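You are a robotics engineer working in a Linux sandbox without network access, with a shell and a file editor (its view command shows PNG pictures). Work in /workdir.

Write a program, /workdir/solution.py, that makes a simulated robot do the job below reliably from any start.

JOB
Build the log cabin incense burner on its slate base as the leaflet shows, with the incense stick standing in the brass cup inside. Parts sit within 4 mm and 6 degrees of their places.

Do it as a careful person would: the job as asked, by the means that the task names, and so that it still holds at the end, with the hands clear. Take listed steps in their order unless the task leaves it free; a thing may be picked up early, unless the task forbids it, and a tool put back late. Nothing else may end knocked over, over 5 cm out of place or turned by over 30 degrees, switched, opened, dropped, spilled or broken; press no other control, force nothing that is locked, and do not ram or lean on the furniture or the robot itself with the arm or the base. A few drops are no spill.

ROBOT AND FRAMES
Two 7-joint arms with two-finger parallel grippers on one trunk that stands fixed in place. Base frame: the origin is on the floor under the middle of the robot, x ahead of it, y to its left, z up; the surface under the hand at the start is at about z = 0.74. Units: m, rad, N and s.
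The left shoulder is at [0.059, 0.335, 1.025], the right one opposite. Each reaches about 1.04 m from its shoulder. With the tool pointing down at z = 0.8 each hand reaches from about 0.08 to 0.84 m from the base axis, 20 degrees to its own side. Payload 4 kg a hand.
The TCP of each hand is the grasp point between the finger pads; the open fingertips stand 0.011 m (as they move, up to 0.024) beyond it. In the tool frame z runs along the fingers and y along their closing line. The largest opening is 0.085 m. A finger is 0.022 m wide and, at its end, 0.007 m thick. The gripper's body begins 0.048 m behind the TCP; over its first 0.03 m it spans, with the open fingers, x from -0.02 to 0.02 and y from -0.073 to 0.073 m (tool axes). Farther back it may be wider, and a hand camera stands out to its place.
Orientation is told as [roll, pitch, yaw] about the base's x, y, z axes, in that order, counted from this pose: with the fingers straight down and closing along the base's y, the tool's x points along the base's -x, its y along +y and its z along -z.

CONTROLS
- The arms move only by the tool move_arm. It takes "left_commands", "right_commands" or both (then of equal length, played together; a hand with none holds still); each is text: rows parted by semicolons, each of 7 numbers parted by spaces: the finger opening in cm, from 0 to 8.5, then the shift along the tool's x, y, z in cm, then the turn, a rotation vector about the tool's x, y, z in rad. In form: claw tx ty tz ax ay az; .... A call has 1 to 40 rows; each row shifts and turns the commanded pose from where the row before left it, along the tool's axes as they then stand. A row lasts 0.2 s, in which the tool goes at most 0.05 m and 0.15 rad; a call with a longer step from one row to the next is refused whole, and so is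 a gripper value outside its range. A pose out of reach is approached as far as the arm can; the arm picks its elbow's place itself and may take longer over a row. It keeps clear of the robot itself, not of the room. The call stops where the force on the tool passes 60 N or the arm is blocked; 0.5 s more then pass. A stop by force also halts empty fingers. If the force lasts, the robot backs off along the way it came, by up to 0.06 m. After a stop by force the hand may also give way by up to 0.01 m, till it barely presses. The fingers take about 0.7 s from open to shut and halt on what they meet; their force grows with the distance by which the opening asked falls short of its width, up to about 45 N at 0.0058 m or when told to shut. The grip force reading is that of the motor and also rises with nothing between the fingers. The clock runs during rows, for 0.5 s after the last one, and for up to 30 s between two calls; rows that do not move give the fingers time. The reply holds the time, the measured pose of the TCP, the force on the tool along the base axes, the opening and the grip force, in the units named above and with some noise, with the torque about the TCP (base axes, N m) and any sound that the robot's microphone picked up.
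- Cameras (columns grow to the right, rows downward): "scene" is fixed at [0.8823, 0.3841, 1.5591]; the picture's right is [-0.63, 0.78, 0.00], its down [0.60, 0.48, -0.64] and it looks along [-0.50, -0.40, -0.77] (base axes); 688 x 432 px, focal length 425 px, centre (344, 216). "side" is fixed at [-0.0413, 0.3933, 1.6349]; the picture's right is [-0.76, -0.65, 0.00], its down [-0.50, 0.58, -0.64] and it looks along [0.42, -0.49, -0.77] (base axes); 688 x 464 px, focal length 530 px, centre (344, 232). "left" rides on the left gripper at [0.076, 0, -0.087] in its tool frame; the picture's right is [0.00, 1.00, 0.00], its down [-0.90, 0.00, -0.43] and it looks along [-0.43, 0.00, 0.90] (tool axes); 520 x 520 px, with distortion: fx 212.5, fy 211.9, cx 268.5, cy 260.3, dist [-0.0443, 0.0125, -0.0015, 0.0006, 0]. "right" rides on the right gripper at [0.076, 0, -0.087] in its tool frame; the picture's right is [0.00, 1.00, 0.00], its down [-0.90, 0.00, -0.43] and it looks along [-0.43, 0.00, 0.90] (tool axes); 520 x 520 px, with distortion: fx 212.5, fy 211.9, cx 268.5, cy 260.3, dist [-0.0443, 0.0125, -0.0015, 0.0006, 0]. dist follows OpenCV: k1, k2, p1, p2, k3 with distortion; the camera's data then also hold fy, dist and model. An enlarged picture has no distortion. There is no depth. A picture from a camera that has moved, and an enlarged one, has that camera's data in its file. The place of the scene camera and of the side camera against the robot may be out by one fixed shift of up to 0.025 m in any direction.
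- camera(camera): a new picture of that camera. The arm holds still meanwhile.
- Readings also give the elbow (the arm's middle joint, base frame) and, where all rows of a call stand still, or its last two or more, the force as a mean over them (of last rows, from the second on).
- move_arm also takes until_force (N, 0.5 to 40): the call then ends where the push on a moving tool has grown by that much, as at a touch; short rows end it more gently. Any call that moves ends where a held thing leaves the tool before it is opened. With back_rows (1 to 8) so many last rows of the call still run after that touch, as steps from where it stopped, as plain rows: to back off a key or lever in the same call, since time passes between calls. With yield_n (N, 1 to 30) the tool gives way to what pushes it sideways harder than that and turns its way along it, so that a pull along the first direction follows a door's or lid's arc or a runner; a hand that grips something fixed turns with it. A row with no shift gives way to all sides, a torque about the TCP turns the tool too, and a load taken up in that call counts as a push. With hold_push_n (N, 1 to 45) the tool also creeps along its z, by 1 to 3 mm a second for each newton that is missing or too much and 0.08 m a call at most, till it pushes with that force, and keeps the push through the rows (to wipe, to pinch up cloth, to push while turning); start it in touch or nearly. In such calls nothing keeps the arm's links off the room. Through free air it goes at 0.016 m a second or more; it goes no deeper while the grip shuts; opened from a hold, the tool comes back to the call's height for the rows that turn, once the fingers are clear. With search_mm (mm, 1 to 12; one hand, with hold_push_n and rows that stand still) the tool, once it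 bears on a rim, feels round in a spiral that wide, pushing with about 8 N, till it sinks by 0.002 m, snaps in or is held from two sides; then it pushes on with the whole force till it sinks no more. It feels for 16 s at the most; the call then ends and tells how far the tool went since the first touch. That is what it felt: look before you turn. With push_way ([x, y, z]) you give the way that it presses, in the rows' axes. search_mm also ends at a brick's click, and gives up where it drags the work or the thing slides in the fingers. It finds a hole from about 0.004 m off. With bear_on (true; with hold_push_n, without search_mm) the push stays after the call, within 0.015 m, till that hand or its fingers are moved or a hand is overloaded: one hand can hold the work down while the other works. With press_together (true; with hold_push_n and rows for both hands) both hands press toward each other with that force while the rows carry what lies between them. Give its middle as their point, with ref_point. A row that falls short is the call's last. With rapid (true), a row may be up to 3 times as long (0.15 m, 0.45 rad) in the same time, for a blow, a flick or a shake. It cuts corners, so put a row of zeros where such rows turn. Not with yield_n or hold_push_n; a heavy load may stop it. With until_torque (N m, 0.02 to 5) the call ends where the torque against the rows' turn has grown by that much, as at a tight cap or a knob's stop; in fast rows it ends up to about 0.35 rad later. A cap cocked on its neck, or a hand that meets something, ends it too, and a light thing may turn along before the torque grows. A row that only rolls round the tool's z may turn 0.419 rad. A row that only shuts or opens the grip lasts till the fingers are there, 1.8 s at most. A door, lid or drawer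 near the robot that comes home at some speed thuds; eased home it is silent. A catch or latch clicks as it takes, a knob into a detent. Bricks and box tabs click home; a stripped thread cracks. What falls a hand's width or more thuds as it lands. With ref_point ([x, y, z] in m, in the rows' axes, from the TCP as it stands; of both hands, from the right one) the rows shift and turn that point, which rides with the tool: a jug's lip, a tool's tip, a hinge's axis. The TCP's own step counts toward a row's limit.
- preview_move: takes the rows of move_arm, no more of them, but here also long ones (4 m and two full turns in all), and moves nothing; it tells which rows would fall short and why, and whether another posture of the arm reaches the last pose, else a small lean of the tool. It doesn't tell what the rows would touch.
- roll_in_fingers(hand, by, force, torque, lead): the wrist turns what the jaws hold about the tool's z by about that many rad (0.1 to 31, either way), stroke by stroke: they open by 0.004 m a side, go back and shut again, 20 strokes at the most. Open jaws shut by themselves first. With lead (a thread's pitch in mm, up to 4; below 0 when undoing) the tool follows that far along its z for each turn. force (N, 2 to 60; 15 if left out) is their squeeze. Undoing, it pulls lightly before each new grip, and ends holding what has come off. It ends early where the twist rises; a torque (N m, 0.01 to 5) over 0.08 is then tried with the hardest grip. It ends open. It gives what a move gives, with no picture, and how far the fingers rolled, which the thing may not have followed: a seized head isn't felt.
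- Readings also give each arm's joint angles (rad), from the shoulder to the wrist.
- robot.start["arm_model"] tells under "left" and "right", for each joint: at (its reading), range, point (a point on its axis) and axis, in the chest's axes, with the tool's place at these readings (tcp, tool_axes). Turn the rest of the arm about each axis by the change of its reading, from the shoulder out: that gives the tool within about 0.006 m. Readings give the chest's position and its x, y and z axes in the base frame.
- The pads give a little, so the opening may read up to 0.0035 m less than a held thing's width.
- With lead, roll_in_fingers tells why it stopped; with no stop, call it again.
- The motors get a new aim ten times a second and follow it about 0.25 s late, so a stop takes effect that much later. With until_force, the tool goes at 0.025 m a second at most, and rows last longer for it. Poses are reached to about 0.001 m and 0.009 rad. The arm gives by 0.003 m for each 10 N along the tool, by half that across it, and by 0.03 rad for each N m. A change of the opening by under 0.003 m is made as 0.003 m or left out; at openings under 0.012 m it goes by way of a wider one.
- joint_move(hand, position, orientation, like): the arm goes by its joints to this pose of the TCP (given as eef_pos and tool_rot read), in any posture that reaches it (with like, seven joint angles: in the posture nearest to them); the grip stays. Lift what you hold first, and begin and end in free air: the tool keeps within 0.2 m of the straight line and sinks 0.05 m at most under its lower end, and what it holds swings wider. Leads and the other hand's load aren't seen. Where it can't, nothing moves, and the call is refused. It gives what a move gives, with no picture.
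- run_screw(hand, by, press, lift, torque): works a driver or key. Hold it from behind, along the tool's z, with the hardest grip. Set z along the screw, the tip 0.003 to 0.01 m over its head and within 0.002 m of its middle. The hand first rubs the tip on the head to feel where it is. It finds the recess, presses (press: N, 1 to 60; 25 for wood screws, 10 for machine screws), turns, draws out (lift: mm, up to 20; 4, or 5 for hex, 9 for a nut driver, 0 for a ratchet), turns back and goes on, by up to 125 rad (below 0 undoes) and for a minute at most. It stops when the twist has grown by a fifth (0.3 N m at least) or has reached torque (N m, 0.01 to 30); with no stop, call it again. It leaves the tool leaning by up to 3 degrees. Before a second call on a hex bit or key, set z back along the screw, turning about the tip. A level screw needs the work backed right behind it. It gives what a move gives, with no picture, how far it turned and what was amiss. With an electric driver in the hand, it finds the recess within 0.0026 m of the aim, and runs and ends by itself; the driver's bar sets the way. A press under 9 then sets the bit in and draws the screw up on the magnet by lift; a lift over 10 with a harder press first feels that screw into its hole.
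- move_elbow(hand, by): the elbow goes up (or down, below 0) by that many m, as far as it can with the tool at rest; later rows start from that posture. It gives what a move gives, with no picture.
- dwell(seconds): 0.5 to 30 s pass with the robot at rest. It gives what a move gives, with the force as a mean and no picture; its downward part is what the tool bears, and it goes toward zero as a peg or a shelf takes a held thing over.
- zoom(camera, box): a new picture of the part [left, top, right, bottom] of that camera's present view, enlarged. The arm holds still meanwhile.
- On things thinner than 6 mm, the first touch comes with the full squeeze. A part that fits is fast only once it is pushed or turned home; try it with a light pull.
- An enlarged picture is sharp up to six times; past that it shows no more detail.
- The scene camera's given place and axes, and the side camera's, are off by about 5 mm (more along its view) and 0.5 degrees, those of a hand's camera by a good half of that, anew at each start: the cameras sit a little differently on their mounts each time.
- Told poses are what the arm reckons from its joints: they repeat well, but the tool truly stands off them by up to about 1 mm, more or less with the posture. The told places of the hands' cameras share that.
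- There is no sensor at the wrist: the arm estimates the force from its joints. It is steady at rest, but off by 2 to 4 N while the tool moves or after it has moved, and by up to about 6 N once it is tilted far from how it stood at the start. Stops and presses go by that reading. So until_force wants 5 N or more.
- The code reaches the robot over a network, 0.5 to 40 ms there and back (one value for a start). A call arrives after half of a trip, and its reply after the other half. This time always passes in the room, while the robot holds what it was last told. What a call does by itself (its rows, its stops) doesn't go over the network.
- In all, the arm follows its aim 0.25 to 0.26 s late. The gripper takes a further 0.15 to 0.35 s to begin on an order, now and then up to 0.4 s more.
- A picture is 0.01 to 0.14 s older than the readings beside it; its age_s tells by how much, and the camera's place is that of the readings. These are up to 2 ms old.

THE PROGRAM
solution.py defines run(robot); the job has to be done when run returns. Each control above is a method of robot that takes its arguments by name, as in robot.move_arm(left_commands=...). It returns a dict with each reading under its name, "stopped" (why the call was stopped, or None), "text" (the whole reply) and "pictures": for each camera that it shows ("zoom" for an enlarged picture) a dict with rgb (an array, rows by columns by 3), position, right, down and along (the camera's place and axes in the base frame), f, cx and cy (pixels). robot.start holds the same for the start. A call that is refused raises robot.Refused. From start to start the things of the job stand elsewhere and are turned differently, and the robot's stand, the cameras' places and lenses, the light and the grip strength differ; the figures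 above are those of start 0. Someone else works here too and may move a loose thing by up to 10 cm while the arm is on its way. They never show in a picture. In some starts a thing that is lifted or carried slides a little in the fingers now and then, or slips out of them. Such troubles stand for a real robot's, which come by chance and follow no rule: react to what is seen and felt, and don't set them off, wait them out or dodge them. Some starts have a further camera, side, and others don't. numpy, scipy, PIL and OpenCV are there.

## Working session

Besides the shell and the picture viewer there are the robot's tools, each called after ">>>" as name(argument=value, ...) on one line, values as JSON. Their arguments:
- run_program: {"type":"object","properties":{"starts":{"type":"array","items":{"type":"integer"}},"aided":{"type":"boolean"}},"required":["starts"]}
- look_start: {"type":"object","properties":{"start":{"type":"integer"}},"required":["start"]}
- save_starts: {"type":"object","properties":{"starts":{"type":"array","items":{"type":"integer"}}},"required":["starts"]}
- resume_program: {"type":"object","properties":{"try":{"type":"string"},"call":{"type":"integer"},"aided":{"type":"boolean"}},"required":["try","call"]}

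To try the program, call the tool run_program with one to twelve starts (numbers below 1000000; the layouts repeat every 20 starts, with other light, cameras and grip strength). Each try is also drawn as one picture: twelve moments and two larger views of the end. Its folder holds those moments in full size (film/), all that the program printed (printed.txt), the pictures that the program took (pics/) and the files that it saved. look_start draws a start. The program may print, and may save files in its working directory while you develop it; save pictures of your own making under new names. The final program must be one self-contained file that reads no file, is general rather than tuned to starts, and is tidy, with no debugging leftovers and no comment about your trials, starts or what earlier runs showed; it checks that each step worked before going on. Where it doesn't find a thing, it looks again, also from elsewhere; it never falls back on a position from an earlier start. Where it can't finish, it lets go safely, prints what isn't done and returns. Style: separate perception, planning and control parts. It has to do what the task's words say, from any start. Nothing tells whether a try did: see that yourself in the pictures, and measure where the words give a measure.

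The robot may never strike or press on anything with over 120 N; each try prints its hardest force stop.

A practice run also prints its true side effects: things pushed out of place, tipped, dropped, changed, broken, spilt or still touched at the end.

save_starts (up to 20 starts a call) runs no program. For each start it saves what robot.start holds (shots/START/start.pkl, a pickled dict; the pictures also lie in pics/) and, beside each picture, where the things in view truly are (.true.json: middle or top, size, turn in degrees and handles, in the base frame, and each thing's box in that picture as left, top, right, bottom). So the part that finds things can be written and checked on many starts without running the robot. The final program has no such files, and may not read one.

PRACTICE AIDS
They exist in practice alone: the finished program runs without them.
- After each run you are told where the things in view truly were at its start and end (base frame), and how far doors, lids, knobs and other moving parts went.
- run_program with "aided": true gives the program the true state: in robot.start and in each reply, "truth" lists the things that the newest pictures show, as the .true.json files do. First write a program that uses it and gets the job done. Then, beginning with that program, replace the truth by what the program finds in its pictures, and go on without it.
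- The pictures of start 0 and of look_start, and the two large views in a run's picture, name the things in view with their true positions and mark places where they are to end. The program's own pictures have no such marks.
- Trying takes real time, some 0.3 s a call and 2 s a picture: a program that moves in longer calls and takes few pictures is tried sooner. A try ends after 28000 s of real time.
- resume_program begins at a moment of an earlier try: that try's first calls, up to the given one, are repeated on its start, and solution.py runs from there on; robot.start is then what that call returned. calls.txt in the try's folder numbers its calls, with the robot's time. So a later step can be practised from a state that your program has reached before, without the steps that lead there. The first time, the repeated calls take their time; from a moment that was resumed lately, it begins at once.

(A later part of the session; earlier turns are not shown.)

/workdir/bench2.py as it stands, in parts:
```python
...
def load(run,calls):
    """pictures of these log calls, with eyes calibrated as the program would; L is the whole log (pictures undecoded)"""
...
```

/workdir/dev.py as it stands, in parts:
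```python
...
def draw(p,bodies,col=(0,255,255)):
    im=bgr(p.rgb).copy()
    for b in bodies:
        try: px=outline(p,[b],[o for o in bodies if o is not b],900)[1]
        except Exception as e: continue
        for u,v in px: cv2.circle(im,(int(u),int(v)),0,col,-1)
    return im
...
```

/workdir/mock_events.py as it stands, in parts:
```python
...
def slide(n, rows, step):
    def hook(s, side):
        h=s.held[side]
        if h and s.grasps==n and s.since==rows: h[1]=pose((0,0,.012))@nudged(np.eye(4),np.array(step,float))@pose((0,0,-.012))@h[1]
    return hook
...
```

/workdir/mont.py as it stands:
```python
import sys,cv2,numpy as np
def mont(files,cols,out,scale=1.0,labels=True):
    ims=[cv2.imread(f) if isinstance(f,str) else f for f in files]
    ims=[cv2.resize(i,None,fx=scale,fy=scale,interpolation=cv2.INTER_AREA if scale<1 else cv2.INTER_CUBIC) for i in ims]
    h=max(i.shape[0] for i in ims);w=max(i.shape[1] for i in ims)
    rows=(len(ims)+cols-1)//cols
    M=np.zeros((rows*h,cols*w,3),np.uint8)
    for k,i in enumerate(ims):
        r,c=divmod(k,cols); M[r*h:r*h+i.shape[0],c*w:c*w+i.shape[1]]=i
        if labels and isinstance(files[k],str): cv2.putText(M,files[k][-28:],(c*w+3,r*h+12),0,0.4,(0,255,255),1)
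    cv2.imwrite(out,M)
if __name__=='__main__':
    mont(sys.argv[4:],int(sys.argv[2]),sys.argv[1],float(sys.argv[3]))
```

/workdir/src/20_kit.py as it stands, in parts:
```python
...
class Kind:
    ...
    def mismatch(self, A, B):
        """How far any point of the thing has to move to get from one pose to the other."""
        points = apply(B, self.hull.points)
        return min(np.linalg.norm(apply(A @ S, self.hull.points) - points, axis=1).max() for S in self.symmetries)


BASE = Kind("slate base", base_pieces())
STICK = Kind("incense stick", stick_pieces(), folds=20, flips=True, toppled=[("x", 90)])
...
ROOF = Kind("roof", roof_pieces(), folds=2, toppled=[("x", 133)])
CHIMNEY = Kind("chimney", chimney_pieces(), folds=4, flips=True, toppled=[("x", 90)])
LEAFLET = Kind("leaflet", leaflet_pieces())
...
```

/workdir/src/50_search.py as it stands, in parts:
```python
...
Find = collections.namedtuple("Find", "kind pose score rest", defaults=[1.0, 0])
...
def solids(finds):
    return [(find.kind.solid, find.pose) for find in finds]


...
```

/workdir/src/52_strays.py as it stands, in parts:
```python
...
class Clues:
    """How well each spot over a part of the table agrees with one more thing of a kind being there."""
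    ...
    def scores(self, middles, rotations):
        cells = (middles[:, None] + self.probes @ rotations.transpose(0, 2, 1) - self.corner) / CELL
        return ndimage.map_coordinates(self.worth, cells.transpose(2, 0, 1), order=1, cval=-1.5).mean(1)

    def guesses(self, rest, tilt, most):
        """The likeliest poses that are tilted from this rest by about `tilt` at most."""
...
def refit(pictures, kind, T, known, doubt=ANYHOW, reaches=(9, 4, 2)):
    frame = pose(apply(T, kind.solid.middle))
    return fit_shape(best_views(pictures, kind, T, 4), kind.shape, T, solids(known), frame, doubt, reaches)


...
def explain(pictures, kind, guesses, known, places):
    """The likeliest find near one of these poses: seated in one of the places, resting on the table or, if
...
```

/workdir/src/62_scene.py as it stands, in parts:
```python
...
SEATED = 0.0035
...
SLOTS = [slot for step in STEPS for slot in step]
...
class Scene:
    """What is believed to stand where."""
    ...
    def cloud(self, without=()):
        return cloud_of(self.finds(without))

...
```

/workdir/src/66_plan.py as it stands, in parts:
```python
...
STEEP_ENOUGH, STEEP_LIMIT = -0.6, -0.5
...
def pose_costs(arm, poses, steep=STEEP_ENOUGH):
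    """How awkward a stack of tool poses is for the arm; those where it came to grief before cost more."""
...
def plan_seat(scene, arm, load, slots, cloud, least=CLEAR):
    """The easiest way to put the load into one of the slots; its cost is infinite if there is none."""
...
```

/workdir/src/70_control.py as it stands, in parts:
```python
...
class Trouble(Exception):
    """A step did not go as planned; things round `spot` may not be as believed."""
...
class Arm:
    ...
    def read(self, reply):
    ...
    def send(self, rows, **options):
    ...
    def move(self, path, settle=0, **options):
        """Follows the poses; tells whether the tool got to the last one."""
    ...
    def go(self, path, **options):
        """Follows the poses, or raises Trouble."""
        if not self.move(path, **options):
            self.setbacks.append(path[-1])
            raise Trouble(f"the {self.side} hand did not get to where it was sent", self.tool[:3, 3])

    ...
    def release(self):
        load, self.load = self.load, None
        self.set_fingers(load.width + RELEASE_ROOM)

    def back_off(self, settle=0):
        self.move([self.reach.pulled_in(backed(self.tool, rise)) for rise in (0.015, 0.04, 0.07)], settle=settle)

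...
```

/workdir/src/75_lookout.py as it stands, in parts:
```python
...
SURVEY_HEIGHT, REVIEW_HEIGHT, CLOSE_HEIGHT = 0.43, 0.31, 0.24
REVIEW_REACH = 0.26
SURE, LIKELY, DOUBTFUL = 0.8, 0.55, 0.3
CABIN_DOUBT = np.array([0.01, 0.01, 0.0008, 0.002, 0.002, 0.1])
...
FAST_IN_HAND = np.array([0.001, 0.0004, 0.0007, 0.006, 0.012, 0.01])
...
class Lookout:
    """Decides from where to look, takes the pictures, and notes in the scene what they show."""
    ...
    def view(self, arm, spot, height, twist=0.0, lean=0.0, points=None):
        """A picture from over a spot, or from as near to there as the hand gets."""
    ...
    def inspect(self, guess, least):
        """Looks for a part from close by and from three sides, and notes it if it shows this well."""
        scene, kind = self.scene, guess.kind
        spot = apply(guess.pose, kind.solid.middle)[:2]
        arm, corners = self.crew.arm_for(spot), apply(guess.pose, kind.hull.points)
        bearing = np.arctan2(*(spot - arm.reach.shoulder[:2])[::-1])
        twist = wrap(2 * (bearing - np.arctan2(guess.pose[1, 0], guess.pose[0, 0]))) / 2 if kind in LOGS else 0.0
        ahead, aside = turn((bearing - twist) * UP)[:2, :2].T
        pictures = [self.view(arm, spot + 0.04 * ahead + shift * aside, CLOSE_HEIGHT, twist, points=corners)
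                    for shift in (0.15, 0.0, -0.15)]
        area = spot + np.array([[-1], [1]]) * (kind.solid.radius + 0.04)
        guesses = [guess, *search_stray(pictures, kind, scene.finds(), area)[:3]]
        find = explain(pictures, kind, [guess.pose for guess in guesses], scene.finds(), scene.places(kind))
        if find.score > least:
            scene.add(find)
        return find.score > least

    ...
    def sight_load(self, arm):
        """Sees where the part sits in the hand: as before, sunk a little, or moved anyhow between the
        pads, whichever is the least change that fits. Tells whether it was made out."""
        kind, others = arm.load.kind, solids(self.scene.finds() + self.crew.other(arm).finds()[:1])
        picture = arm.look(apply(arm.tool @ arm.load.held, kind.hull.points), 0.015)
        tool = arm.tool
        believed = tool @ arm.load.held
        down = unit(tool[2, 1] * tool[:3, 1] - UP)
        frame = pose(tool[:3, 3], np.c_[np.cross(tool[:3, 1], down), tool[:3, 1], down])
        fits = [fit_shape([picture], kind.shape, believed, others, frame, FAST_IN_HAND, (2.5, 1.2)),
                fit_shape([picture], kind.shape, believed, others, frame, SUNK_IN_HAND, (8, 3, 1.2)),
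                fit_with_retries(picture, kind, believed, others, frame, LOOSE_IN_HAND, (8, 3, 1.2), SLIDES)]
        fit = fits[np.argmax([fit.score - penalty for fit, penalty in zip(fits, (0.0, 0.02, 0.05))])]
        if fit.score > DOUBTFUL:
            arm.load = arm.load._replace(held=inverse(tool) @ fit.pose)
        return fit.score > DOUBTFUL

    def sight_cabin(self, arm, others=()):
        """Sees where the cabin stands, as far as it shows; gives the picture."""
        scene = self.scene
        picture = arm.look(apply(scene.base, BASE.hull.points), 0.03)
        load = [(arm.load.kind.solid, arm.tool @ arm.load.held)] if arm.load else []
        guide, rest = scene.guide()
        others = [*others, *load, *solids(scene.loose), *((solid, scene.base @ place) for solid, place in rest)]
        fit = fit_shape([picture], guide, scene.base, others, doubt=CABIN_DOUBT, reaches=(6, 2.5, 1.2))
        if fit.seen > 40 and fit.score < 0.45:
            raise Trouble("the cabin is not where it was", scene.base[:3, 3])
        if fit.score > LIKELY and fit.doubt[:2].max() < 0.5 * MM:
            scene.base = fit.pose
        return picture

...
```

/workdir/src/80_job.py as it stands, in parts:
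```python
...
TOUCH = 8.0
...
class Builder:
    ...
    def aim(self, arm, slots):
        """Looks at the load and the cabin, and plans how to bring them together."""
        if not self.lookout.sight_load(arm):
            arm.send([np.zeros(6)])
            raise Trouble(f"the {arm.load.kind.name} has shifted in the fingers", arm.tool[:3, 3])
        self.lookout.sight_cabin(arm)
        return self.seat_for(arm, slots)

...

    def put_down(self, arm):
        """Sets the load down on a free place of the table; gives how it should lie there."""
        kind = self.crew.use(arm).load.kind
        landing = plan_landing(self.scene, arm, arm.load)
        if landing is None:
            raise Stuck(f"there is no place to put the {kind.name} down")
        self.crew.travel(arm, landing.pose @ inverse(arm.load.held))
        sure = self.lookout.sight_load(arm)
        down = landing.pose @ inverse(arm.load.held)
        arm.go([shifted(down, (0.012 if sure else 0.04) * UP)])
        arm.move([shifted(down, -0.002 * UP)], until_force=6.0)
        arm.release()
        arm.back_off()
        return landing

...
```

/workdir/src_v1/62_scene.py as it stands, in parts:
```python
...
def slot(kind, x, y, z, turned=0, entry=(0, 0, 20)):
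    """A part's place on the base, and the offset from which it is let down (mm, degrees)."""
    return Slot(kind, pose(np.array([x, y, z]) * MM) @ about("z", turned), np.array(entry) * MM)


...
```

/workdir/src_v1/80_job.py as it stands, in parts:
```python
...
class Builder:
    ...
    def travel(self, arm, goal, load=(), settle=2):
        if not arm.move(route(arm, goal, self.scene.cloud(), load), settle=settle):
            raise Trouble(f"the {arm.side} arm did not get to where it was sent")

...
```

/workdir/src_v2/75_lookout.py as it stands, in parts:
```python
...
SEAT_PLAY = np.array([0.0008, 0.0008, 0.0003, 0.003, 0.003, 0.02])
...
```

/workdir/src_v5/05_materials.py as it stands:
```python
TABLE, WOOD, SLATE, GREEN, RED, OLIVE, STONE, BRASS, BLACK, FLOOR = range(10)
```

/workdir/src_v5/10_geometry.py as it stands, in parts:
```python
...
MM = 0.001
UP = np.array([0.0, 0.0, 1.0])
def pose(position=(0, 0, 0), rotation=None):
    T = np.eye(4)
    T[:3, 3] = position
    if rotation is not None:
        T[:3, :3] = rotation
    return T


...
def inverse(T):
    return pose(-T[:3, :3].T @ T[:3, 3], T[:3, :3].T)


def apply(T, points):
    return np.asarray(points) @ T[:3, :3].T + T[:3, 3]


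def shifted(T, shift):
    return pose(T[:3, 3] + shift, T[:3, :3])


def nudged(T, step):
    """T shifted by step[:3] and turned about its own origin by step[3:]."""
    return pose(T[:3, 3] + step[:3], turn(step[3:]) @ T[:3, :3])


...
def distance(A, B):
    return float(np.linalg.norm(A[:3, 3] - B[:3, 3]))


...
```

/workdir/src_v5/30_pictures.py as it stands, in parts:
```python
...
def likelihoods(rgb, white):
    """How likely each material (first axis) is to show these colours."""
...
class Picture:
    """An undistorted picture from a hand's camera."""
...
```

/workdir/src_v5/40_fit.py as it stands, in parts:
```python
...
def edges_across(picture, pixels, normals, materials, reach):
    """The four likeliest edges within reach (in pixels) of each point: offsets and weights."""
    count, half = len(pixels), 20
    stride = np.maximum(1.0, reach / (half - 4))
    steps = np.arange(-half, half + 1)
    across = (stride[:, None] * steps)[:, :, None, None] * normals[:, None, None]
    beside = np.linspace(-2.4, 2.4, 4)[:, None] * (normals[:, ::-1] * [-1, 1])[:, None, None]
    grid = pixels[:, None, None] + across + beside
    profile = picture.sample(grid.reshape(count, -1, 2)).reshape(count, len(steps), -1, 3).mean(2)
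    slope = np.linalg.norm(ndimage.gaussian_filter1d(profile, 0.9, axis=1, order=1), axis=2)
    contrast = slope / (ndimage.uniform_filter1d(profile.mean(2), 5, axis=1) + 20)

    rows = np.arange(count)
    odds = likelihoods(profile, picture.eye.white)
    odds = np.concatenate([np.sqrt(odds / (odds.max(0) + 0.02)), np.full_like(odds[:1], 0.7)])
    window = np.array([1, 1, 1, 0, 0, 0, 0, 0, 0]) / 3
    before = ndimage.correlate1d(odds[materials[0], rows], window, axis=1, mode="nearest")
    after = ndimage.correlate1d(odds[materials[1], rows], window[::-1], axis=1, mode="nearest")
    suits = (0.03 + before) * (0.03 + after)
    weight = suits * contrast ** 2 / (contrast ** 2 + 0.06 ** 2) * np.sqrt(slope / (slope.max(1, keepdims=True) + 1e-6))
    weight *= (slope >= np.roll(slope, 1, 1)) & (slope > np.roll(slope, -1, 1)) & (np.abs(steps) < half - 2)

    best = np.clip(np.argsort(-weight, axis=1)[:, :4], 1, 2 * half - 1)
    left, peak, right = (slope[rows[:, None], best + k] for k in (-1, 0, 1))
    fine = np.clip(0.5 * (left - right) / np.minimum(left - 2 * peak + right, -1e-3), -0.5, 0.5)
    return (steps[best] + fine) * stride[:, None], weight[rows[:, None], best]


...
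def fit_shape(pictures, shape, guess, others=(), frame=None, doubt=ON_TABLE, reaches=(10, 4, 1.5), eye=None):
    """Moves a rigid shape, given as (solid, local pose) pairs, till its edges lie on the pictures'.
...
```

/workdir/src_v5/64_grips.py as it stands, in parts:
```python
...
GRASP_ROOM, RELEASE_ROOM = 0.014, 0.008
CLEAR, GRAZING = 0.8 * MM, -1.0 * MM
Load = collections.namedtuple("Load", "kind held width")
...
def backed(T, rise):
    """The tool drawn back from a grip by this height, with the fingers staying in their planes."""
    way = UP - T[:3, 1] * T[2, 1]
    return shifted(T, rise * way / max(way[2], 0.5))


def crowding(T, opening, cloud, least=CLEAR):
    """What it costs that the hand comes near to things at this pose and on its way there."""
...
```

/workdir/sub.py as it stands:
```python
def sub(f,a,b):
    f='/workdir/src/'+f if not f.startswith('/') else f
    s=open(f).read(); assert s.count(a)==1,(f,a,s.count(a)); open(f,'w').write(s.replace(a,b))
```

```bash
cd /workdir && export OMP_NUM_THREADS=1; cat > t53.py <<'E'
from dev import *
import os
class FakeEye(Eye):
    def __init__(s,d): vars(s).update(d)
def cases():
    for f in sorted(glob.glob('handb/*.pkl')):
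        for o in pickle.load(open(f,'rb')):
            if np.linalg.norm(o['off'])<0.0016 and not (f.endswith('014_start27.pkl') and o['call']>50):
                yield os.path.basename(f)[:-4],o,Picture(o['data'],FakeEye(o['eye']),o['gap'])
class FakeArm:
    def __init__(s,p,held): s.p=p; s.tool=p.tool; s.load=Load(STICK,held,0.014)
    def look(s,*a): return s.p
    def finds(s): return []
class FakeCrew:
    def other(s,a): return a
def test(slide=(0,0,0),quiet=False):
    rows=[]
    for run,o,p in cases():
        sc=Scene(); sc.base=o['base']; arm=FakeArm(p,nudged(o['held'],np.array([slide[0],0,slide[1],0,slide[2],0])))
        f=fit_shape([p],STICK.shape,p.tool@o['held'],solids(sc.finds()),p.tool,FAST_IN_HAND,(2.5,1.2))
        ok=Lookout(FakeCrew(),sc).sight_load(arm)
        bot=lambda T:apply(T,(0,0,0) if (p.tool@o['held'])[2,2]>0 else (0,0,.03))
        e=(bot(arm.load.held)-bot(o['held']))*1000; tilt=np.degrees(np.arccos(min(1,arm.load.held[:3,2]@o['held'][:3,2])))
        rows.append((f.score,ok,np.linalg.norm(e),tilt))
        if not quiet and (f.score<0.6 or np.linalg.norm(e)>2.5 or tilt>4): print('  ',run,o['call'],'%.2f'%f.score,ok,e.round(1),'%.1f'%tilt)
    r=np.array(rows,float); print(slide,len(r),'score pct',np.percentile(r[:,0],[0,10,50,90]).round(2),'ok',r[:,1].mean().round(2),'err',np.percentile(r[:,2],[50,90,100]).round(1),'tilt',np.percentile(r[:,3],[50,90,100]).round(1),flush=True)
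if __name__=='__main__':
    test(); test((0,-0.003,0),True); test((0,-0.006,0),True); test((0,0,0.15),True)
E
time python3 t53.py
```

```text
   012_start19 51 0.54 True [-0.6 -0.5  0.2] 0.5
   013_start26 37 0.34 True [0.3 0.1 2.8] 0.1
   022_start42 37 0.52 True [0.3 1.4 0.5] 0.3
   022_start42 39 0.59 True [-0.   1.3  0.8] 0.3
   022_start42 42 0.52 True [10.2  0.4 -6.3] 14.2
   022_start42 50 0.49 True [ 0.8  1.3 -0.3] 0.6
   022_start42 87 0.53 True [-0.   1.7  0.6] 0.8
   022_start43 37 0.55 True [-0.3  1.   0.5] 0.2
   022_start45 38 0.17 False [0. 0. 0.] 0.0
   022_start45 62 0.55 True [-0.6 -0.6  0.5] 0.5
   022_start59 37 0.50 True [-0.1  1.2  1.1] 0.3
(0, 0, 0) 86 score pct [0.17 0.55 0.88 0.96] ok 0.99 err [ 1.3  1.8 12. ] tilt [ 0.3  0.6 14.2]
(0, -0.003, 0) 86 score pct [0.17 0.55 0.88 0.96] ok 0.99 err [ 1.3  2.1 12.2] tilt [ 0.9  1.5 14.3]
(0, -0.006, 0) 86 score pct [0.17 0.55 0.88 0.96] ok 0.99 err [1.8 2.4 9.1] tilt [0.3 1.5 5.5]
(0, 0, 0.15) 86 score pct [0.17 0.55 0.88 0.96] ok 0.98 err [8.2 9.3 9.8] tilt [7.2 7.8 9.7]
real	0m44.872s
user	0m44.298s
sys	0m0.536s
```

```bash
cd /workdir && export OMP_NUM_THREADS=1; cp -r src src_v6; python3 - <<'E'
from sub import sub
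sub('40_fit.py','''    odds = likelihoods(profile, picture.eye.white)
''','''    odds = likelihoods(profile, picture.eye.white)
    odds[OLIVE] += odds[BLACK]  # in the fingers' shade the stick loses its colour
''')
E
time python3 t53.py
```

```text
   013_start26 37 0.37 True [0.4 0.1 2.6] 0.0
(0, 0, 0) 86 score pct [0.37 0.9  0.95 0.96] ok 1.0 err [1.3 1.9 2.6] tilt [0.3 0.6 0.9]
(0, -0.003, 0) 86 score pct [0.37 0.9  0.95 0.96] ok 1.0 err [1.3 2.  2.6] tilt [0.9 1.2 1.6]
(0, -0.006, 0) 86 score pct [0.37 0.9  0.95 0.96] ok 1.0 err [1.8 2.3 3. ] tilt [0.3 1.4 2.5]
(0, 0, 0.15) 86 score pct [0.37 0.9  0.95 0.96] ok 1.0 err [6.1 9.3 9.7] tilt [6.6 7.9 8.7]
real	0m30.755s
user	0m30.134s
sys	0m0.600s
```

```bash
cd /workdir && export OMP_NUM_THREADS=1; cat > t54.py <<'E'
from t53 import *
ims=[]
for run,o,p in cases():
    if (run,o['call']) in (('013_start26',37),('022_start45',38),('022_start42',42)):
        ims.append(draw(p,[(STICK.solid,p.tool@o['held'])]))
cv2.imwrite('/tmp/m.png',np.hstack([cv2.resize(i,(440,440)) for i in ims]))
E
python3 t54.py
```

```text
(no output)
```

View /tmp/m.png

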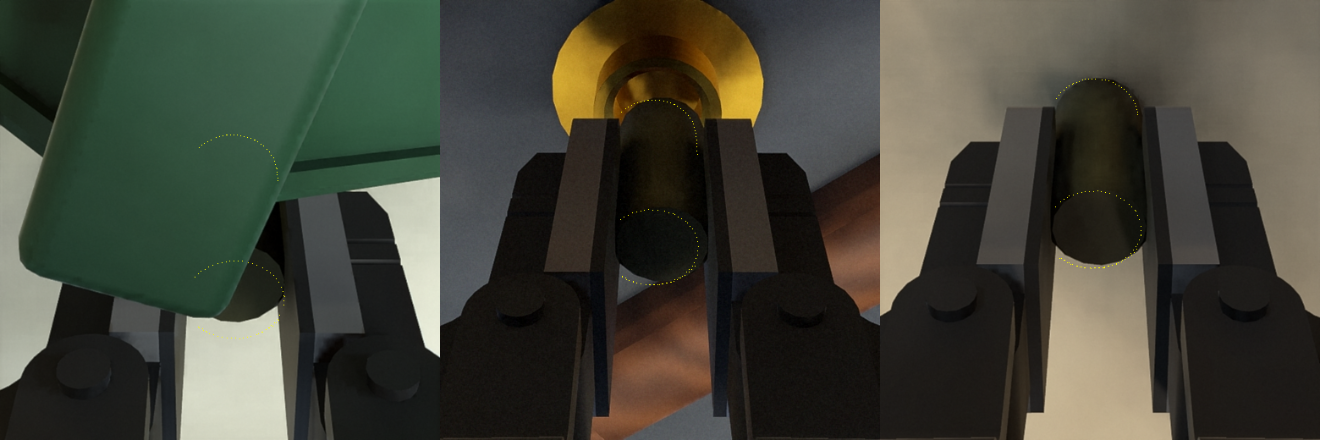

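```bash
cd /workdir && for d in runs/022_* runs/021_*; do echo == $d; awk '/PICK.*roof/{f=1} f{print} /PICK.*chimney/{if(f)exit}' $d/trace.txt | grep "sight_cabin\|TROUBLE\|explain" | cut -c1-140 | head -8; done
```

```text
== runs/022_start40
 373.8 #255    fit sight_cabin slate base s0.97 n252 d [-0.1 1.1 -0.6] [-0.1 -0.1 0.0]
 389.7 #265    fit sight_cabin slate base s0.00 n0 d [0.0 0.0 0.0] [0.0 0.0 0.0]
 391.7 #268    fit sight_cabin slate base s0.00 n0 d [0.0 0.0 0.0] [0.0 0.0 0.0]
 396.3 #272    fit sight_cabin slate base s0.36 n12 d [0.3 -0.3 -0.0] [-0.0 0.0 -0.1]
 396.3 #272    explain roof 0.84 [545 -56 861] rNone up[-0.00 -0.00 1.00];
== runs/022_start42
 452.3 #304    fit sight_cabin slate base s0.94 n260 d [-0.9 2.3 1.5] [-0.1 -0.1 -0.1]
 467.1 #314    fit sight_cabin slate base s0.00 n0 d [0.0 0.0 0.0] [0.0 0.0 0.0]
 468.8 #317    fit sight_cabin slate base s0.00 n0 d [0.0 0.0 0.0] [0.0 0.0 0.0]
 473.8 #321    fit sight_cabin slate base s0.91 n95 d [-0.1 -0.3 -0.0] [-0.0 0.0 0.0]
 473.8 #321    explain roof 0.71 [490 63 863] rNone up[0.01 0.01 1.00];
== runs/022_start43
 686.6 #401    fit sight_cabin slate base s0.94 n252 d [-0.1 0.4 0.2] [0.0 -0.0 -0.1]
 700.6 #411    fit sight_cabin slate base s0.00 n0 d [0.0 0.0 0.0] [0.0 0.0 0.0]
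 702.6 #414    fit sight_cabin slate base s0.00 n0 d [0.0 0.0 0.0] [0.0 0.0 0.0]
 707.3 #418    fit sight_cabin slate base s0.93 n69 d [0.2 -0.1 -0.0] [-0.0 -0.0 0.1]
 707.3 #418    explain roof 0.80 [562 -86 862] rNone up[0.00 0.00 1.00];
== runs/022_start45
 430.7 #287    fit sight_cabin slate base s0.97 n254 d [0.2 0.2 0.1] [0.1 -0.0 -0.0]
 447.6 #297    fit sight_cabin slate base s0.00 n0 d [0.0 0.0 0.0] [0.0 0.0 0.0]
 449.2 #300    fit sight_cabin slate base s0.00 n0 d [0.0 0.0 0.0] [0.0 0.0 0.0]
 454.0 #304    fit sight_cabin slate base s0.63 n62 d [0.5 -0.7 -0.0] [0.0 -0.0 -0.1]
 454.0 #304    explain roof 0.91 [553 -90 861] rNone up[0.00 0.00 1.00];
== runs/022_start47
 594.4 #356    fit sight_cabin slate base s0.77 n260 d [-1.4 0.1 1.5] [0.0 0.0 0.3]
 612.3 #366    fit sight_cabin slate base s0.00 n0 d [0.0 0.0 0.0] [0.0 0.0 0.0]
 614.5 #369    fit sight_cabin slate base s0.00 n0 d [0.0 0.0 0.0] [0.0 0.0 0.0]
 619.6 #373    fit sight_cabin slate base s0.78 n97 d [0.4 0.5 -0.0] [0.0 0.0 0.0]
 619.6 #373    explain roof 0.81 [556 -55 862] rNone up[-0.00 -0.00 1.00];
== runs/022_start55
 610.1 #356    fit sight_cabin slate base s0.80 n253 d [0.2 -0.3 0.5] [-0.0 -0.1 -0.0]
 624.7 #366    fit sight_cabin slate base s0.00 n0 d [0.0 0.0 0.0] [0.0 0.0 0.0]
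 626.7 #369    fit sight_cabin slate base s0.00 n0 d [0.0 0.0 0.0] [0.0 0.0 0.0]
 631.3 #373    fit sight_cabin slate base s0.77 n40 d [1.3 -0.3 -0.0] [-0.0 0.0 0.2]
 631.3 #373    explain roof 0.91 [531 -59 862] rNone up[0.01 0.01 1.00];
== runs/022_start57
 447.1 #285    fit sight_cabin slate base s0.88 n260 d [0.5 0.2 0.4] [-0.0 -0.1 -0.1]
 462.4 #295    fit sight_cabin slate base s0.00 n0 d [0.0 0.0 0.0] [0.0 0.0 0.0]
 464.4 #298    fit sight_cabin slate base s0.00 n0 d [0.0 0.0 0.0] [0.0 0.0 0.0]
 469.1 #302    fit sight_cabin slate base s0.22 n14 d [0.0 -1.6 -0.0] [0.0 0.0 0.6]
 469.1 #302    explain roof 0.96 [518 -27 862] rNone up[0.00 -0.00 1.00];
== runs/022_start59
 595.3 #379    fit sight_cabin slate base s0.95 n251 d [0.3 0.9 0.9] [0.1 0.0 0.1]
 612.5 #389    fit sight_cabin slate base s0.00 n0 d [0.0 0.0 0.0] [0.0 0.0 0.0]
 614.5 #392    fit sight_cabin slate base s0.00 n0 d [0.0 0.0 0.0] [0.0 0.0 0.0]
 619.0 #396    fit sight_cabin slate base s0.19 n66 d [0.3 -0.9 -0.0] [0.0 -0.0 -0.4]
 619.0 #396 TROUBLE the cabin is not where it was [619 -34 741] 12.0s after grasp []
 642.6 #411    explain roof 0.32 [618 -33 862] rNone up[0.00 0.01 1.00];
 658.4 #417    explain doorway 0.84 [538 -30 785] rNone up[0.00 0.01 1.00];
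 673.2 #423    explain gable 0.71 [621 36 840] rNone up[0.01 -0.00 1.00];
== runs/021_start31
 600.2 #320    fit sight_cabin slate base s0.94 n196 d [0.0 0.1 0.2] [0.1 0.0 -0.0]
 618.1 #330    fit sight_cabin slate base s0.00 n0 d [0.0 0.0 0.0] [0.0 0.0 0.0]
 620.1 #333    fit sight_cabin slate base s0.00 n0 d [0.0 0.0 0.0] [0.0 0.0 0.0]
 624.6 #337    fit sight_cabin slate base s0.00 n0 d [0.0 0.0 0.0] [0.0 0.0 0.0]
 624.6 #337    explain roof 0.95 [561 -66 862] rNone up[-0.00 0.01 1.00];
```

```bash
cd /workdir && export OMP_NUM_THREADS=1; python3 - <<'E'
from sub import sub
sub('75_lookout.py','''        fit = fits[np.argmax([fit.score - penalty for fit, penalty in zip(fits, (0.0, 0.02, 0.05))])]
''','''        fit = fits[np.argmin([(1.2 - fit.score) * penalty for fit, penalty in zip(fits, (1.0, 1.08, 1.25))])]
''')
sub('75_lookout.py','''        pictures = [self.view(arm, spot + 0.04 * ahead + shift * aside, CLOSE_HEIGHT, twist, points=corners)
                    for shift in (0.15, 0.0, -0.15)]
''','''        pictures = [self.view(arm, spot + 0.05 * ahead + shift * aside, REVIEW_HEIGHT, twist, points=corners)
                    for shift in (0.18, 0.0, -0.18)]
''')
sub('75_lookout.py','''"""Looks for a part from close by and from three sides, and notes it if it shows this well."""''','''"""Looks closely at a part from three sides, and notes it if it shows this well."""''')
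s=open('src/75_lookout.py').read()
i=s.index('    def sight_cabin(')
s=s[:i]+'''    def follow_cabin(self, arm, newcomers):
        """Takes a picture of the cabin and corrects its pose if it shows well; gives the picture and the fit."""
        scene = self.scene
        picture = arm.look(apply(scene.base, BASE.hull.points), 0.03)
        guide, rest = scene.guide()
        others = [*solids(newcomers + scene.loose), *((solid, scene.base @ place) for solid, place in rest)]
        fit = fit_shape([picture], guide, scene.base, others, doubt=CABIN_DOUBT, reaches=(6, 2.5, 1.2))
        if fit.score > LIKELY and fit.doubt[:2].max() < 0.5 * MM:
            scene.base = fit.pose
        return picture, fit

    def sight_cabin(self, arm):
        """Sees where the cabin stands, as far as it shows past the load."""
        _, fit = self.follow_cabin(arm, arm.finds()[1:])
        if fit.seen > 40 and fit.score < 0.45:
            raise Trouble("the cabin is not where it was", self.scene.base[:3, 3])

    def sits(self, arm, slot):
        """Whether a part that has just been let go shows in its slot; one that is hidden passes."""
        scene, kind = self.scene, slot.kind
        picture, _ = self.follow_cabin(arm, [Find(kind, scene.base @ slot.place)])
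        place = scene.base @ slot.place
        if refit([picture], kind, place, scene.finds(), SEAT_PLAY, (2,)).seen < 10:
            return True
        best = explain([picture], kind, [place], scene.finds(), [place])
        return best.score > 0.45 and kind.mismatch(best.pose, place) < SEATED
'''
open('src/75_lookout.py','w').write(s)
E
sed -n '/def aim/,/def put_down/p' src/80_job.py | head -5
```

```text
    def aim(self, arm, slots):
        """Looks at the load and the cabin, and plans how to bring them together."""
        if not self.lookout.sight_load(arm):
            arm.send([np.zeros(6)])
            raise Trouble(f"the {arm.load.kind.name} has shifted in the fingers", arm.tool[:3, 3])
```

```bash
cd /workdir && export OMP_NUM_THREADS=1; python3 - <<'E'
s=open('src/80_job.py').read()
i=s.index('    def aim('); j=s.index('    def put_down(')
s=s[:i]+'''    def aim(self, arm, seat):
        """Looks at the load and the cabin, and makes sure that they can still be brought together."""
        scene, kind = self.scene, arm.load.kind
        if not self.lookout.sight_load(arm):
            arm.send([np.zeros(6)])
            raise Trouble(f"the {kind.name} has shifted in the fingers", arm.tool[:3, 3])
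        self.lookout.sight_cabin(arm)
        home = scene.base @ seat.place @ inverse(arm.load.held)
        if np.isinf(pose_costs(arm, home[None], STEEP_LIMIT)[0]
                    + crowding(home, arm.load.width + RELEASE_ROOM, scene.cloud(), GRAZING)):
            raise Trouble(f"the {kind.name} has turned too far in the fingers", arm.tool[:3, 3])

    def put_in(self, arm, slots):
        """Brings the load to one of the slots, lets it down and checks that it sits."""
        scene, kind = self.scene, arm.load.kind
        seat = plan_seat(scene, arm, arm.load, slots, scene.cloud(), GRAZING)
        if np.isinf(seat.cost):
            raise Trouble(f"the {kind.name} cannot be put in as it is held", arm.tool[:3, 3])
        slot = seat.slot

        def tool_at(offset):
            return scene.base @ shifted(seat.place, offset) @ inverse(arm.load.held)

        self.crew.travel(arm, tool_at(slot.entry + 0.02 * UP))
        self.aim(arm, seat)
        arm.go([tool_at(slot.entry + 0.01 * UP), tool_at(slot.entry)], settle=2)
        for push in (TOUCH, TOUCH, 1.6 * TOUCH):
            self.aim(arm, seat)
            home = tool_at(-0.0005 * UP)
            arm.move([tool_at((slot.entry[2] - 0.003) * UP), home], until_force=push, settle=1)
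            if distance(arm.tool, home) < 0.0035:
                break
            arm.go([backed(arm.tool, 0.004), tool_at(slot.entry)], settle=2)
        else:
            arm.setbacks.append(home)
            raise Trouble(f"the {kind.name} does not go into its place", home[:3, 3])
        arm.release()
        arm.back_off(settle=2)
        sits = self.lookout.sits(arm, slot)
        scene.built.append(slot)
        if not sits:
            raise Trouble(f"the {kind.name} may not sit right", home[:3, 3])

'''+s[j:]
open('src/80_job.py','w').write(s)
E
sed -n '/#396 TROUBLE/,$p' runs/022_start59/trace.txt | cut -c1-190 | head -70
```

```text
 619.0 #396 TROUBLE the cabin is not where it was [619 -34 741] 12.0s after grasp []
 620.4 #397 REVIEW [619 -34]
 630.9 #405    fit fitted slate base s0.13 n737 d [0.3 1.1 0.0] [-0.0 0.0 0.3]
 630.9 #405    MOVED doorway 1.00 [538 -30 785] rNone up[0.00 0.01 1.00];
 630.9 #405    MOVED gable 1.00 [621 36 840] rNone up[0.01 -0.00 1.00];
 630.9 #405    MOVED gable 1.00 [615 -103 841] rNone up[0.01 -0.00 1.00];
 630.9 #405    MOVED incense stick 1.00 [618 -34 774] rNone up[0.00 0.01 1.00];
 630.9 #405    stray 4s roof -> roof 0.91 [617 -34 861] rNone up[-0.00 0.00 1.00];
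 642.6 #411    stray 4s roof -> roof 0.21 [632 -51 801] rNone up[0.36 0.11 -0.93];
 642.6 #411    explain roof 0.32 [618 -33 862] rNone up[0.00 0.01 1.00];
 642.6 #411 INSPECT 5s False roof 0.32 [618 -33 862] rNone up[0.00 0.01 1.00]; TRUE cabin [712 -81 836] y-93.0 t50
 642.6 #411    stray 2s gable -> none
 642.6 #411    stray 2s doorway -> none
 642.6 #411    stray 2s incense stick -> none
 658.4 #417    stray 8s doorway -> doorway 0.89 [538 -30 784] rNone up[0.00 0.00 1.00];
 658.4 #417    explain doorway 0.84 [538 -30 785] rNone up[0.00 0.01 1.00];
 658.4 #417 INSPECT 9s True doorway 0.84 [538 -30 785] rNone up[0.00 0.01 1.00]; TRUE cabin [539 -31 784] y-92.0 t0
 673.2 #423    stray 2s gable -> none
 673.2 #423    explain gable 0.71 [621 36 840] rNone up[0.01 -0.00 1.00];
 673.2 #423 INSPECT 2s True gable 0.71 [621 36 840] rNone up[0.01 -0.00 1.00]; TRUE cabin [623 33 840] y-1.0 t0
 680.6 #429    stray 2s gable -> none
 680.6 #429    explain gable 0.45 [615 -103 841] rNone up[0.01 -0.00 1.00];
 680.6 #429 INSPECT 2s True gable 0.45 [615 -103 841] rNone up[0.01 -0.00 1.00]; TRUE cabin [620 -108 840] y-2.0 t0
 680.6 #429 reviewed 29s built 11 missing ['roof', 'incense stick']
 680.6 #429 REVIEW [620 0]
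 690.4 #437    fit fitted slate base s0.47 n710 d [0.6 -0.6 -0.3] [0.1 0.1 0.2]
 690.4 #437    fit fitted slate base s0.04 n692 d [0.3 -9.5 0.0] [-0.0 0.0 -1.6]
 690.4 #437    fit fitted slate base s0.02 n701 d [3.1 -0.3 0.0] [0.0 -0.0 1.2]
 690.4 #437    fit fitted slate base s0.04 n520 d [-5.0 -3.9 -0.1] [-0.0 0.0 -3.0]
 690.4 #437    fit fitted slate base s0.05 n529 d [-3.6 2.6 0.1] [0.0 -0.0 -2.7]
 690.4 #437    fit fitted slate base s0.09 n583 d [4.3 0.3 0.2] [0.0 0.0 -3.9]
 690.4 #437    fit fitted slate base s0.05 n606 d [2.6 5.6 0.0] [0.0 -0.0 0.6]
 690.4 #437    fit fitted slate base s0.06 n603 d [5.5 -7.4 0.1] [-0.0 -0.0 3.7]
 690.4 #437    fit fitted slate base s0.05 n423 d [4.3 0.9 0.1] [0.0 -0.0 -3.2]
 690.4 #437    MOVED gable 1.00 [622 36 840] rNone up[0.00 -0.00 1.00];
 690.4 #437    MOVED gable 1.00 [616 -104 840] rNone up[0.00 -0.00 1.00];
 690.4 #437    stray 3s roof -> roof 0.23 [698 -100 826] rNone up[0.00 0.59 0.81];
 690.4 #437    stray 2s gable -> gable 0.42 [596 -112 829] rNone up[-0.80 -0.56 -0.19];
 705.7 #443    stray 3s gable -> gable 0.50 [632 -219 781] rNone up[-0.73 -0.67 -0.14];
 705.7 #443    explain gable 0.44 [640 -205 772] r0;
 705.7 #443 INSPECT 3s False gable 0.44 [640 -205 772] r0; TRUE cabin [620 -108 840] y-2.0 t0
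 705.7 #443    stray 1s incense stick -> none
 716.8 #449    stray 2s gable -> none
 716.8 #449    explain gable 0.69 [622 36 840] rNone up[0.00 -0.00 1.00];
 716.8 #449 INSPECT 3s True gable 0.69 [622 36 840] rNone up[0.00 -0.00 1.00]; TRUE cabin [623 33 840] y-1.0 t0
 724.8 #455    stray 2s gable -> none
 724.8 #455    explain gable 0.48 [616 -104 840] rNone up[0.00 -0.00 1.00];
 724.8 #455 INSPECT 2s True gable 0.48 [616 -104 840] rNone up[0.00 -0.00 1.00]; TRUE cabin [620 -108 840] y-2.0 t0
 724.8 #455 reviewed 20s built 11 missing ['roof', 'incense stick']
 724.8 #455 REVIEW [620 -260]
 734.4 #463    stray 3s roof -> roof 0.23 [698 -90 817] rNone up[0.27 -0.82 0.51];
 734.4 #463    stray 2s incense stick -> none
 734.4 #463 reviewed 4s built 11 missing ['roof', 'incense stick']
 734.4 #463 REVIEW [380 0]
 747.0 #471    stray 2s roof -> none
 747.0 #471    stray 2s incense stick -> incense stick 0.78 [618 -35 774] rNone up[0.07 -0.09 0.99];
 755.8 #477    stray 3s incense stick -> none
 755.8 #477    explain incense stick 0.12 [619 -34 774] rNone up[0.00 0.00 1.00];
 755.8 #477 INSPECT 3s False incense stick 0.12 [619 -34 774] rNone up[0.00 0.00 1.00]; TRUE incense [620 -35 774] y97.0 t0
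 755.8 #477 reviewed 6s built 11 missing ['roof', 'incense stick']
 755.8 #477 REVIEW [620 260]
 771.5 #486    stray 2s roof -> none
 771.5 #486    stray 2s incense stick -> none
 771.5 #486 reviewed 4s built 11 missing ['roof', 'incense stick']
 771.5 #486 REVIEW [380 -260]
 786.8 #495    stray 1s roof -> none
 786.8 #495    stray 1s incense stick -> none
 786.8 #495 reviewed 3s built 11 missing ['roof', 'incense stick']
 786.8 #495 REVIEW [380 260]
 799.8 #504    stray 1s roof -> none
```

```bash
cd /workdir && export OMP_NUM_THREADS=1; cat > t55.py <<'E'
from bench2 import *
L,P,W,truth,base=load('022_start59',[431,433,435,437,457,459,461,463,407,409,411])
print([t for t in P[433].truth if 'roof' in t['name']])
def pack(p): return dict(data=dict(rgb=p.rgb.astype(np.uint8),position=p.told[:3,3],right=p.told[:3,0],down=p.told[:3,1],along=p.told[:3,2],f=p.f,cx=p.centre[0],cy=p.centre[1]),eye={k:v for k,v in vars(p.eye).items() if k not in('lens','pairs')},gap=0.085)
pickle.dump(({c:pack(p) for c,p in P.items() if c>400},base.pose,[(t.kind.name,t.pose) for t in truth if t.kind in(LEAFLET,CHIMNEY)]),open('roof59.pkl','wb'))
E
python3 t55.py; cat > t56.py <<'E'
from t53 import *
D,base,rest=pickle.load(open('roof59.pkl','rb'))
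P={c:Picture(o['data'],FakeEye(o['eye']),o['gap']) for c,o in D.items()}
sc=Scene(); sc.base=base; sc.built=SLOTS[:12]; sc.loose=[Find(next(k for k in(LEAFLET,CHIMNEY) if k.name==n),T) for n,T in rest]
if __name__=='__main__':
  for calls,spot in (((431,433,435,437),(0.62,0)),((457,459,461,463),(0.62,-0.26))):
    ps=[P[c] for c in calls]; spot=np.array(spot); area=np.array([spot-REVIEW_REACH,spot+REVIEW_REACH])
    clues=Clues(ps,ROOF,sc.finds(),area)
    for rest_ in ROOF.rests:
      for tilt in (0,0.9):
        for T in clues.guesses(rest_,tilt,4):
            out=[]
            for reaches in((9,4,2),(24,12,6,3),(30,24,16,9,4,2)):
                t=time.time(); f=refit(ps,ROOF,T,sc.finds(),reaches=reaches)
                out.append('%.2f %s t%.0f (%.1fs)'%(f.score,(apply(f.pose,ROOF.solid.middle)*1000).round(),np.degrees(np.arccos(f.pose[2,2])),time.time()-t))
            print(tilt,'%.2f'%clues.scores(apply(T,ROOF.solid.middle)[None],T[None,:3,:3])[0],(apply(T,ROOF.solid.middle)*1000).round(),T[:3,2].round(2),*out)
    print()
E
python3 t56.py
```

```text
[{'name': 'cabin roof', 'centre': [0.712, -0.081, 0.836], 'size': [0.21, 0.172, 0.092], 'yaw': -93.0, 'tilt': 50, 'foot_top_z': [0.74, 0.931]}]
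0 0.51 [669. -86. 838.] [0. 0. 1.] 0.12 [665. -84. 841.] t4 (0.1s) 0.53 [642. -76. 854.] t22 (0.2s) 0.53 [640. -76. 851.] t26 (0.3s)
0 0.50 [672. -96. 834.] [0. 0. 1.] 0.06 [667. -94. 834.] t3 (0.1s) 0.23 [651. -77. 848.] t9 (0.2s) 0.53 [640. -76. 851.] t26 (0.3s)
0 0.50 [667. -85. 838.] [0. 0. 1.] 0.11 [666. -82. 840.] t3 (0.1s) 0.53 [642. -76. 855.] t22 (0.2s) 0.53 [640. -76. 851.] t26 (0.3s)
0 0.50 [670. -89. 833.] [0. 0. 1.] 0.08 [672. -86. 832.] t6 (0.1s) 0.16 [659. -74. 855.] t9 (0.2s) 0.53 [640. -76. 851.] t26 (0.3s)
0.9 0.62 [709. -80. 828.] [ 0.85 -0.08  0.52] 0.91 [712. -80. 836.] t50 (0.1s) 0.91 [712. -80. 836.] t50 (0.1s) 0.91 [712. -80. 836.] t50 (0.2s)
0.9 0.60 [ 697. -142.  822.] [ 0.7  -0.46  0.54] 0.10 [ 696. -151.  820.] t57 (0.1s) 0.09 [ 700. -170.  796.] t63 (0.1s) 0.13 [ 715. -175.  822.] t58 (0.1s)
0.9 0.60 [ 690. -108.  844.] [ 0.72 -0.08  0.69] 0.09 [ 689. -107.  837.] t47 (0.1s) 0.19 [694. -83. 861.] t44 (0.2s) 0.89 [712. -80. 836.] t50 (0.2s)
0.9 0.60 [ 698. -113.  831.] [ 0.78 -0.33  0.53] 0.16 [ 703. -119.  823.] t55 (0.1s) 0.91 [712. -80. 836.] t50 (0.1s) 0.90 [712. -80. 836.] t50 (0.2s)
0 0.54 [669. -90. 823.] [-0.73  0.09 -0.68] 0.16 [666. -83. 821.] t129 (0.1s) 0.22 [657. -82. 837.] t126 (0.2s) 0.28 [652. -73. 860.] t125 (0.3s)
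0 0.53 [665. -87. 832.] [-0.73  0.08 -0.68] 0.11 [663. -78. 836.] t129 (0.1s) 0.25 [655. -75. 853.] t127 (0.2s) 0.30 [653. -72. 863.] t128 (0.3s)
0 0.53 [670. -88. 821.] [-0.73 -0.02 -0.68] 0.16 [666. -89. 816.] t130 (0.1s) 0.23 [660. -81. 827.] t128 (0.2s) 0.28 [652. -74. 860.] t125 (0.3s)
0 0.52 [665. -90. 814.] [-0.73  0.05 -0.68] 0.24 [662. -87. 812.] t129 (0.1s) 0.23 [660. -81. 827.] t128 (0.2s) 0.21 [657. -81. 837.] t127 (0.3s)
0.9 0.61 [689. -86. 836.] [-1.    0.03  0.03] 0.15 [691. -85. 831.] t93 (0.1s) 0.22 [654. -81. 838.] t63 (0.1s) 0.25 [659. -90. 824.] t75 (0.2s)
0.9 0.61 [687. -91. 824.] [-0.96  0.17 -0.2 ] 0.15 [688. -82. 840.] t100 (0.1s) 0.17 [687. -82. 842.] t97 (0.2s) 0.23 [691. -97. 813.] t97 (0.2s)
0.9 0.58 [696. -81. 828.] [-0.98 -0.13 -0.16] 0.06 [695. -78. 828.] t100 (0.1s) 0.10 [691. -77. 862.] t98 (0.2s) 0.16 [685. -81. 856.] t98 (0.2s)
0.9 0.58 [675. -86. 828.] [-0.85  0.2  -0.49] 0.12 [670. -85. 835.] t116 (0.1s) 0.20 [662. -74. 854.] t120 (0.2s) 0.32 [653. -72. 861.] t127 (0.3s)

0 0.22 [ 672. -105.  863.] [0. 0. 1.] 0.07 [ 667. -107.  871.] t5 (0.1s) 0.44 [642. -77. 852.] t26 (0.1s) 0.47 [641. -77. 851.] t28 (0.1s)
0 0.21 [ 668. -106.  867.] [0. 0. 1.] 0.08 [662. -92. 858.] t4 (0.1s) 0.47 [641. -77. 851.] t28 (0.1s) 0.47 [641. -77. 851.] t28 (0.1s)
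0 0.20 [ 663. -105.  853.] [0. 0. 1.] 0.09 [660. -98. 857.] t1 (0.1s) 0.45 [641. -77. 851.] t27 (0.1s) 0.47 [641. -77. 851.] t28 (0.1s)
0 0.19 [664. -99. 860.] [0. 0. 1.] 0.09 [659. -89. 856.] t2 (0.1s) 0.46 [641. -77. 851.] t28 (0.1s) 0.47 [641. -77. 851.] t28 (0.1s)
0.9 0.36 [ 682. -102.  840.] [0.49 0.34 0.8 ] 0.14 [687. -85. 824.] t41 (0.1s) 0.57 [710. -81. 834.] t50 (0.1s) 0.76 [712. -80. 837.] t50 (0.2s)
0.9 0.33 [662. -91. 832.] [0.08 0.58 0.81] 0.06 [663. -87. 830.] t34 (0.1s) 0.10 [642. -89. 833.] t32 (0.1s) 0.25 [632. -87. 823.] t26 (0.2s)
0.9 0.32 [674. -85. 843.] [0.46 0.64 0.62] 0.07 [675. -88. 852.] t52 (0.1s) 0.05 [680. -93. 851.] t56 (0.1s) 0.07 [689. -98. 835.] t65 (0.1s)
0.9 0.32 [674. -99. 834.] [0.25 0.42 0.87] 0.08 [676. -91. 827.] t27 (0.1s) 0.08 [681. -94. 822.] t32 (0.1s) 0.09 [679. -88. 829.] t26 (0.2s)
0 0.16 [677. -85. 833.] [ 0.72  0.11 -0.68] 0.25 [683. -80. 851.] t120 (0.1s) 0.21 [677. -84. 863.] t122 (0.1s) 0.43 [712. -74. 879.] t143 (0.1s)
0 0.14 [674. -96. 832.] [ 0.73  0.07 -0.68] 0.15 [681. -91. 824.] t129 (0.1s) 0.37 [686. -80. 843.] t119 (0.1s) 0.43 [687. -79. 845.] t118 (0.1s)
0 0.14 [683. -87. 816.] [ 0.72  0.14 -0.68] 0.25 [693. -86. 817.] t132 (0.1s) 0.42 [686. -80. 841.] t118 (0.1s) 0.39 [703. -75. 863.] t129 (0.1s)
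0 0.13 [ 675. -100.  833.] [ 0.61  0.4  -0.68] 0.08 [671. -99. 834.] t132 (0.1s) 0.10 [664. -91. 832.] t131 (0.1s) 0.08 [663. -83. 837.] t127 (0.1s)
0.9 0.30 [ 674. -104.  847.] [-0.8  -0.54  0.27] 0.10 [ 670. -106.  847.] t75 (0.1s) 0.13 [663. -96. 837.] t74 (0.1s) 0.15 [660. -96. 834.] t73 (0.1s)
0.9 0.27 [686. -95. 826.] [ 0.83  0.44 -0.34] 0.13 [ 690. -100.  840.] t110 (0.1s) 0.13 [691. -98. 844.] t111 (0.1s) 0.20 [693. -82. 854.] t113 (0.1s)
0.9 0.27 [ 691. -104.  845.] [-0.9  -0.38 -0.22] 0.05 [ 693. -105.  839.] t100 (0.1s) 0.13 [672. -87. 835.] t101 (0.1s) 0.16 [672. -85. 841.] t100 (0.1s)
0.9 0.26 [ 707. -107.  841.] [0.94 0.27 0.2 ] 0.06 [ 706. -104.  836.] t78 (0.1s) 0.74 [713. -80. 836.] t50 (0.1s) 0.77 [712. -80. 837.] t50 (0.1s)
```

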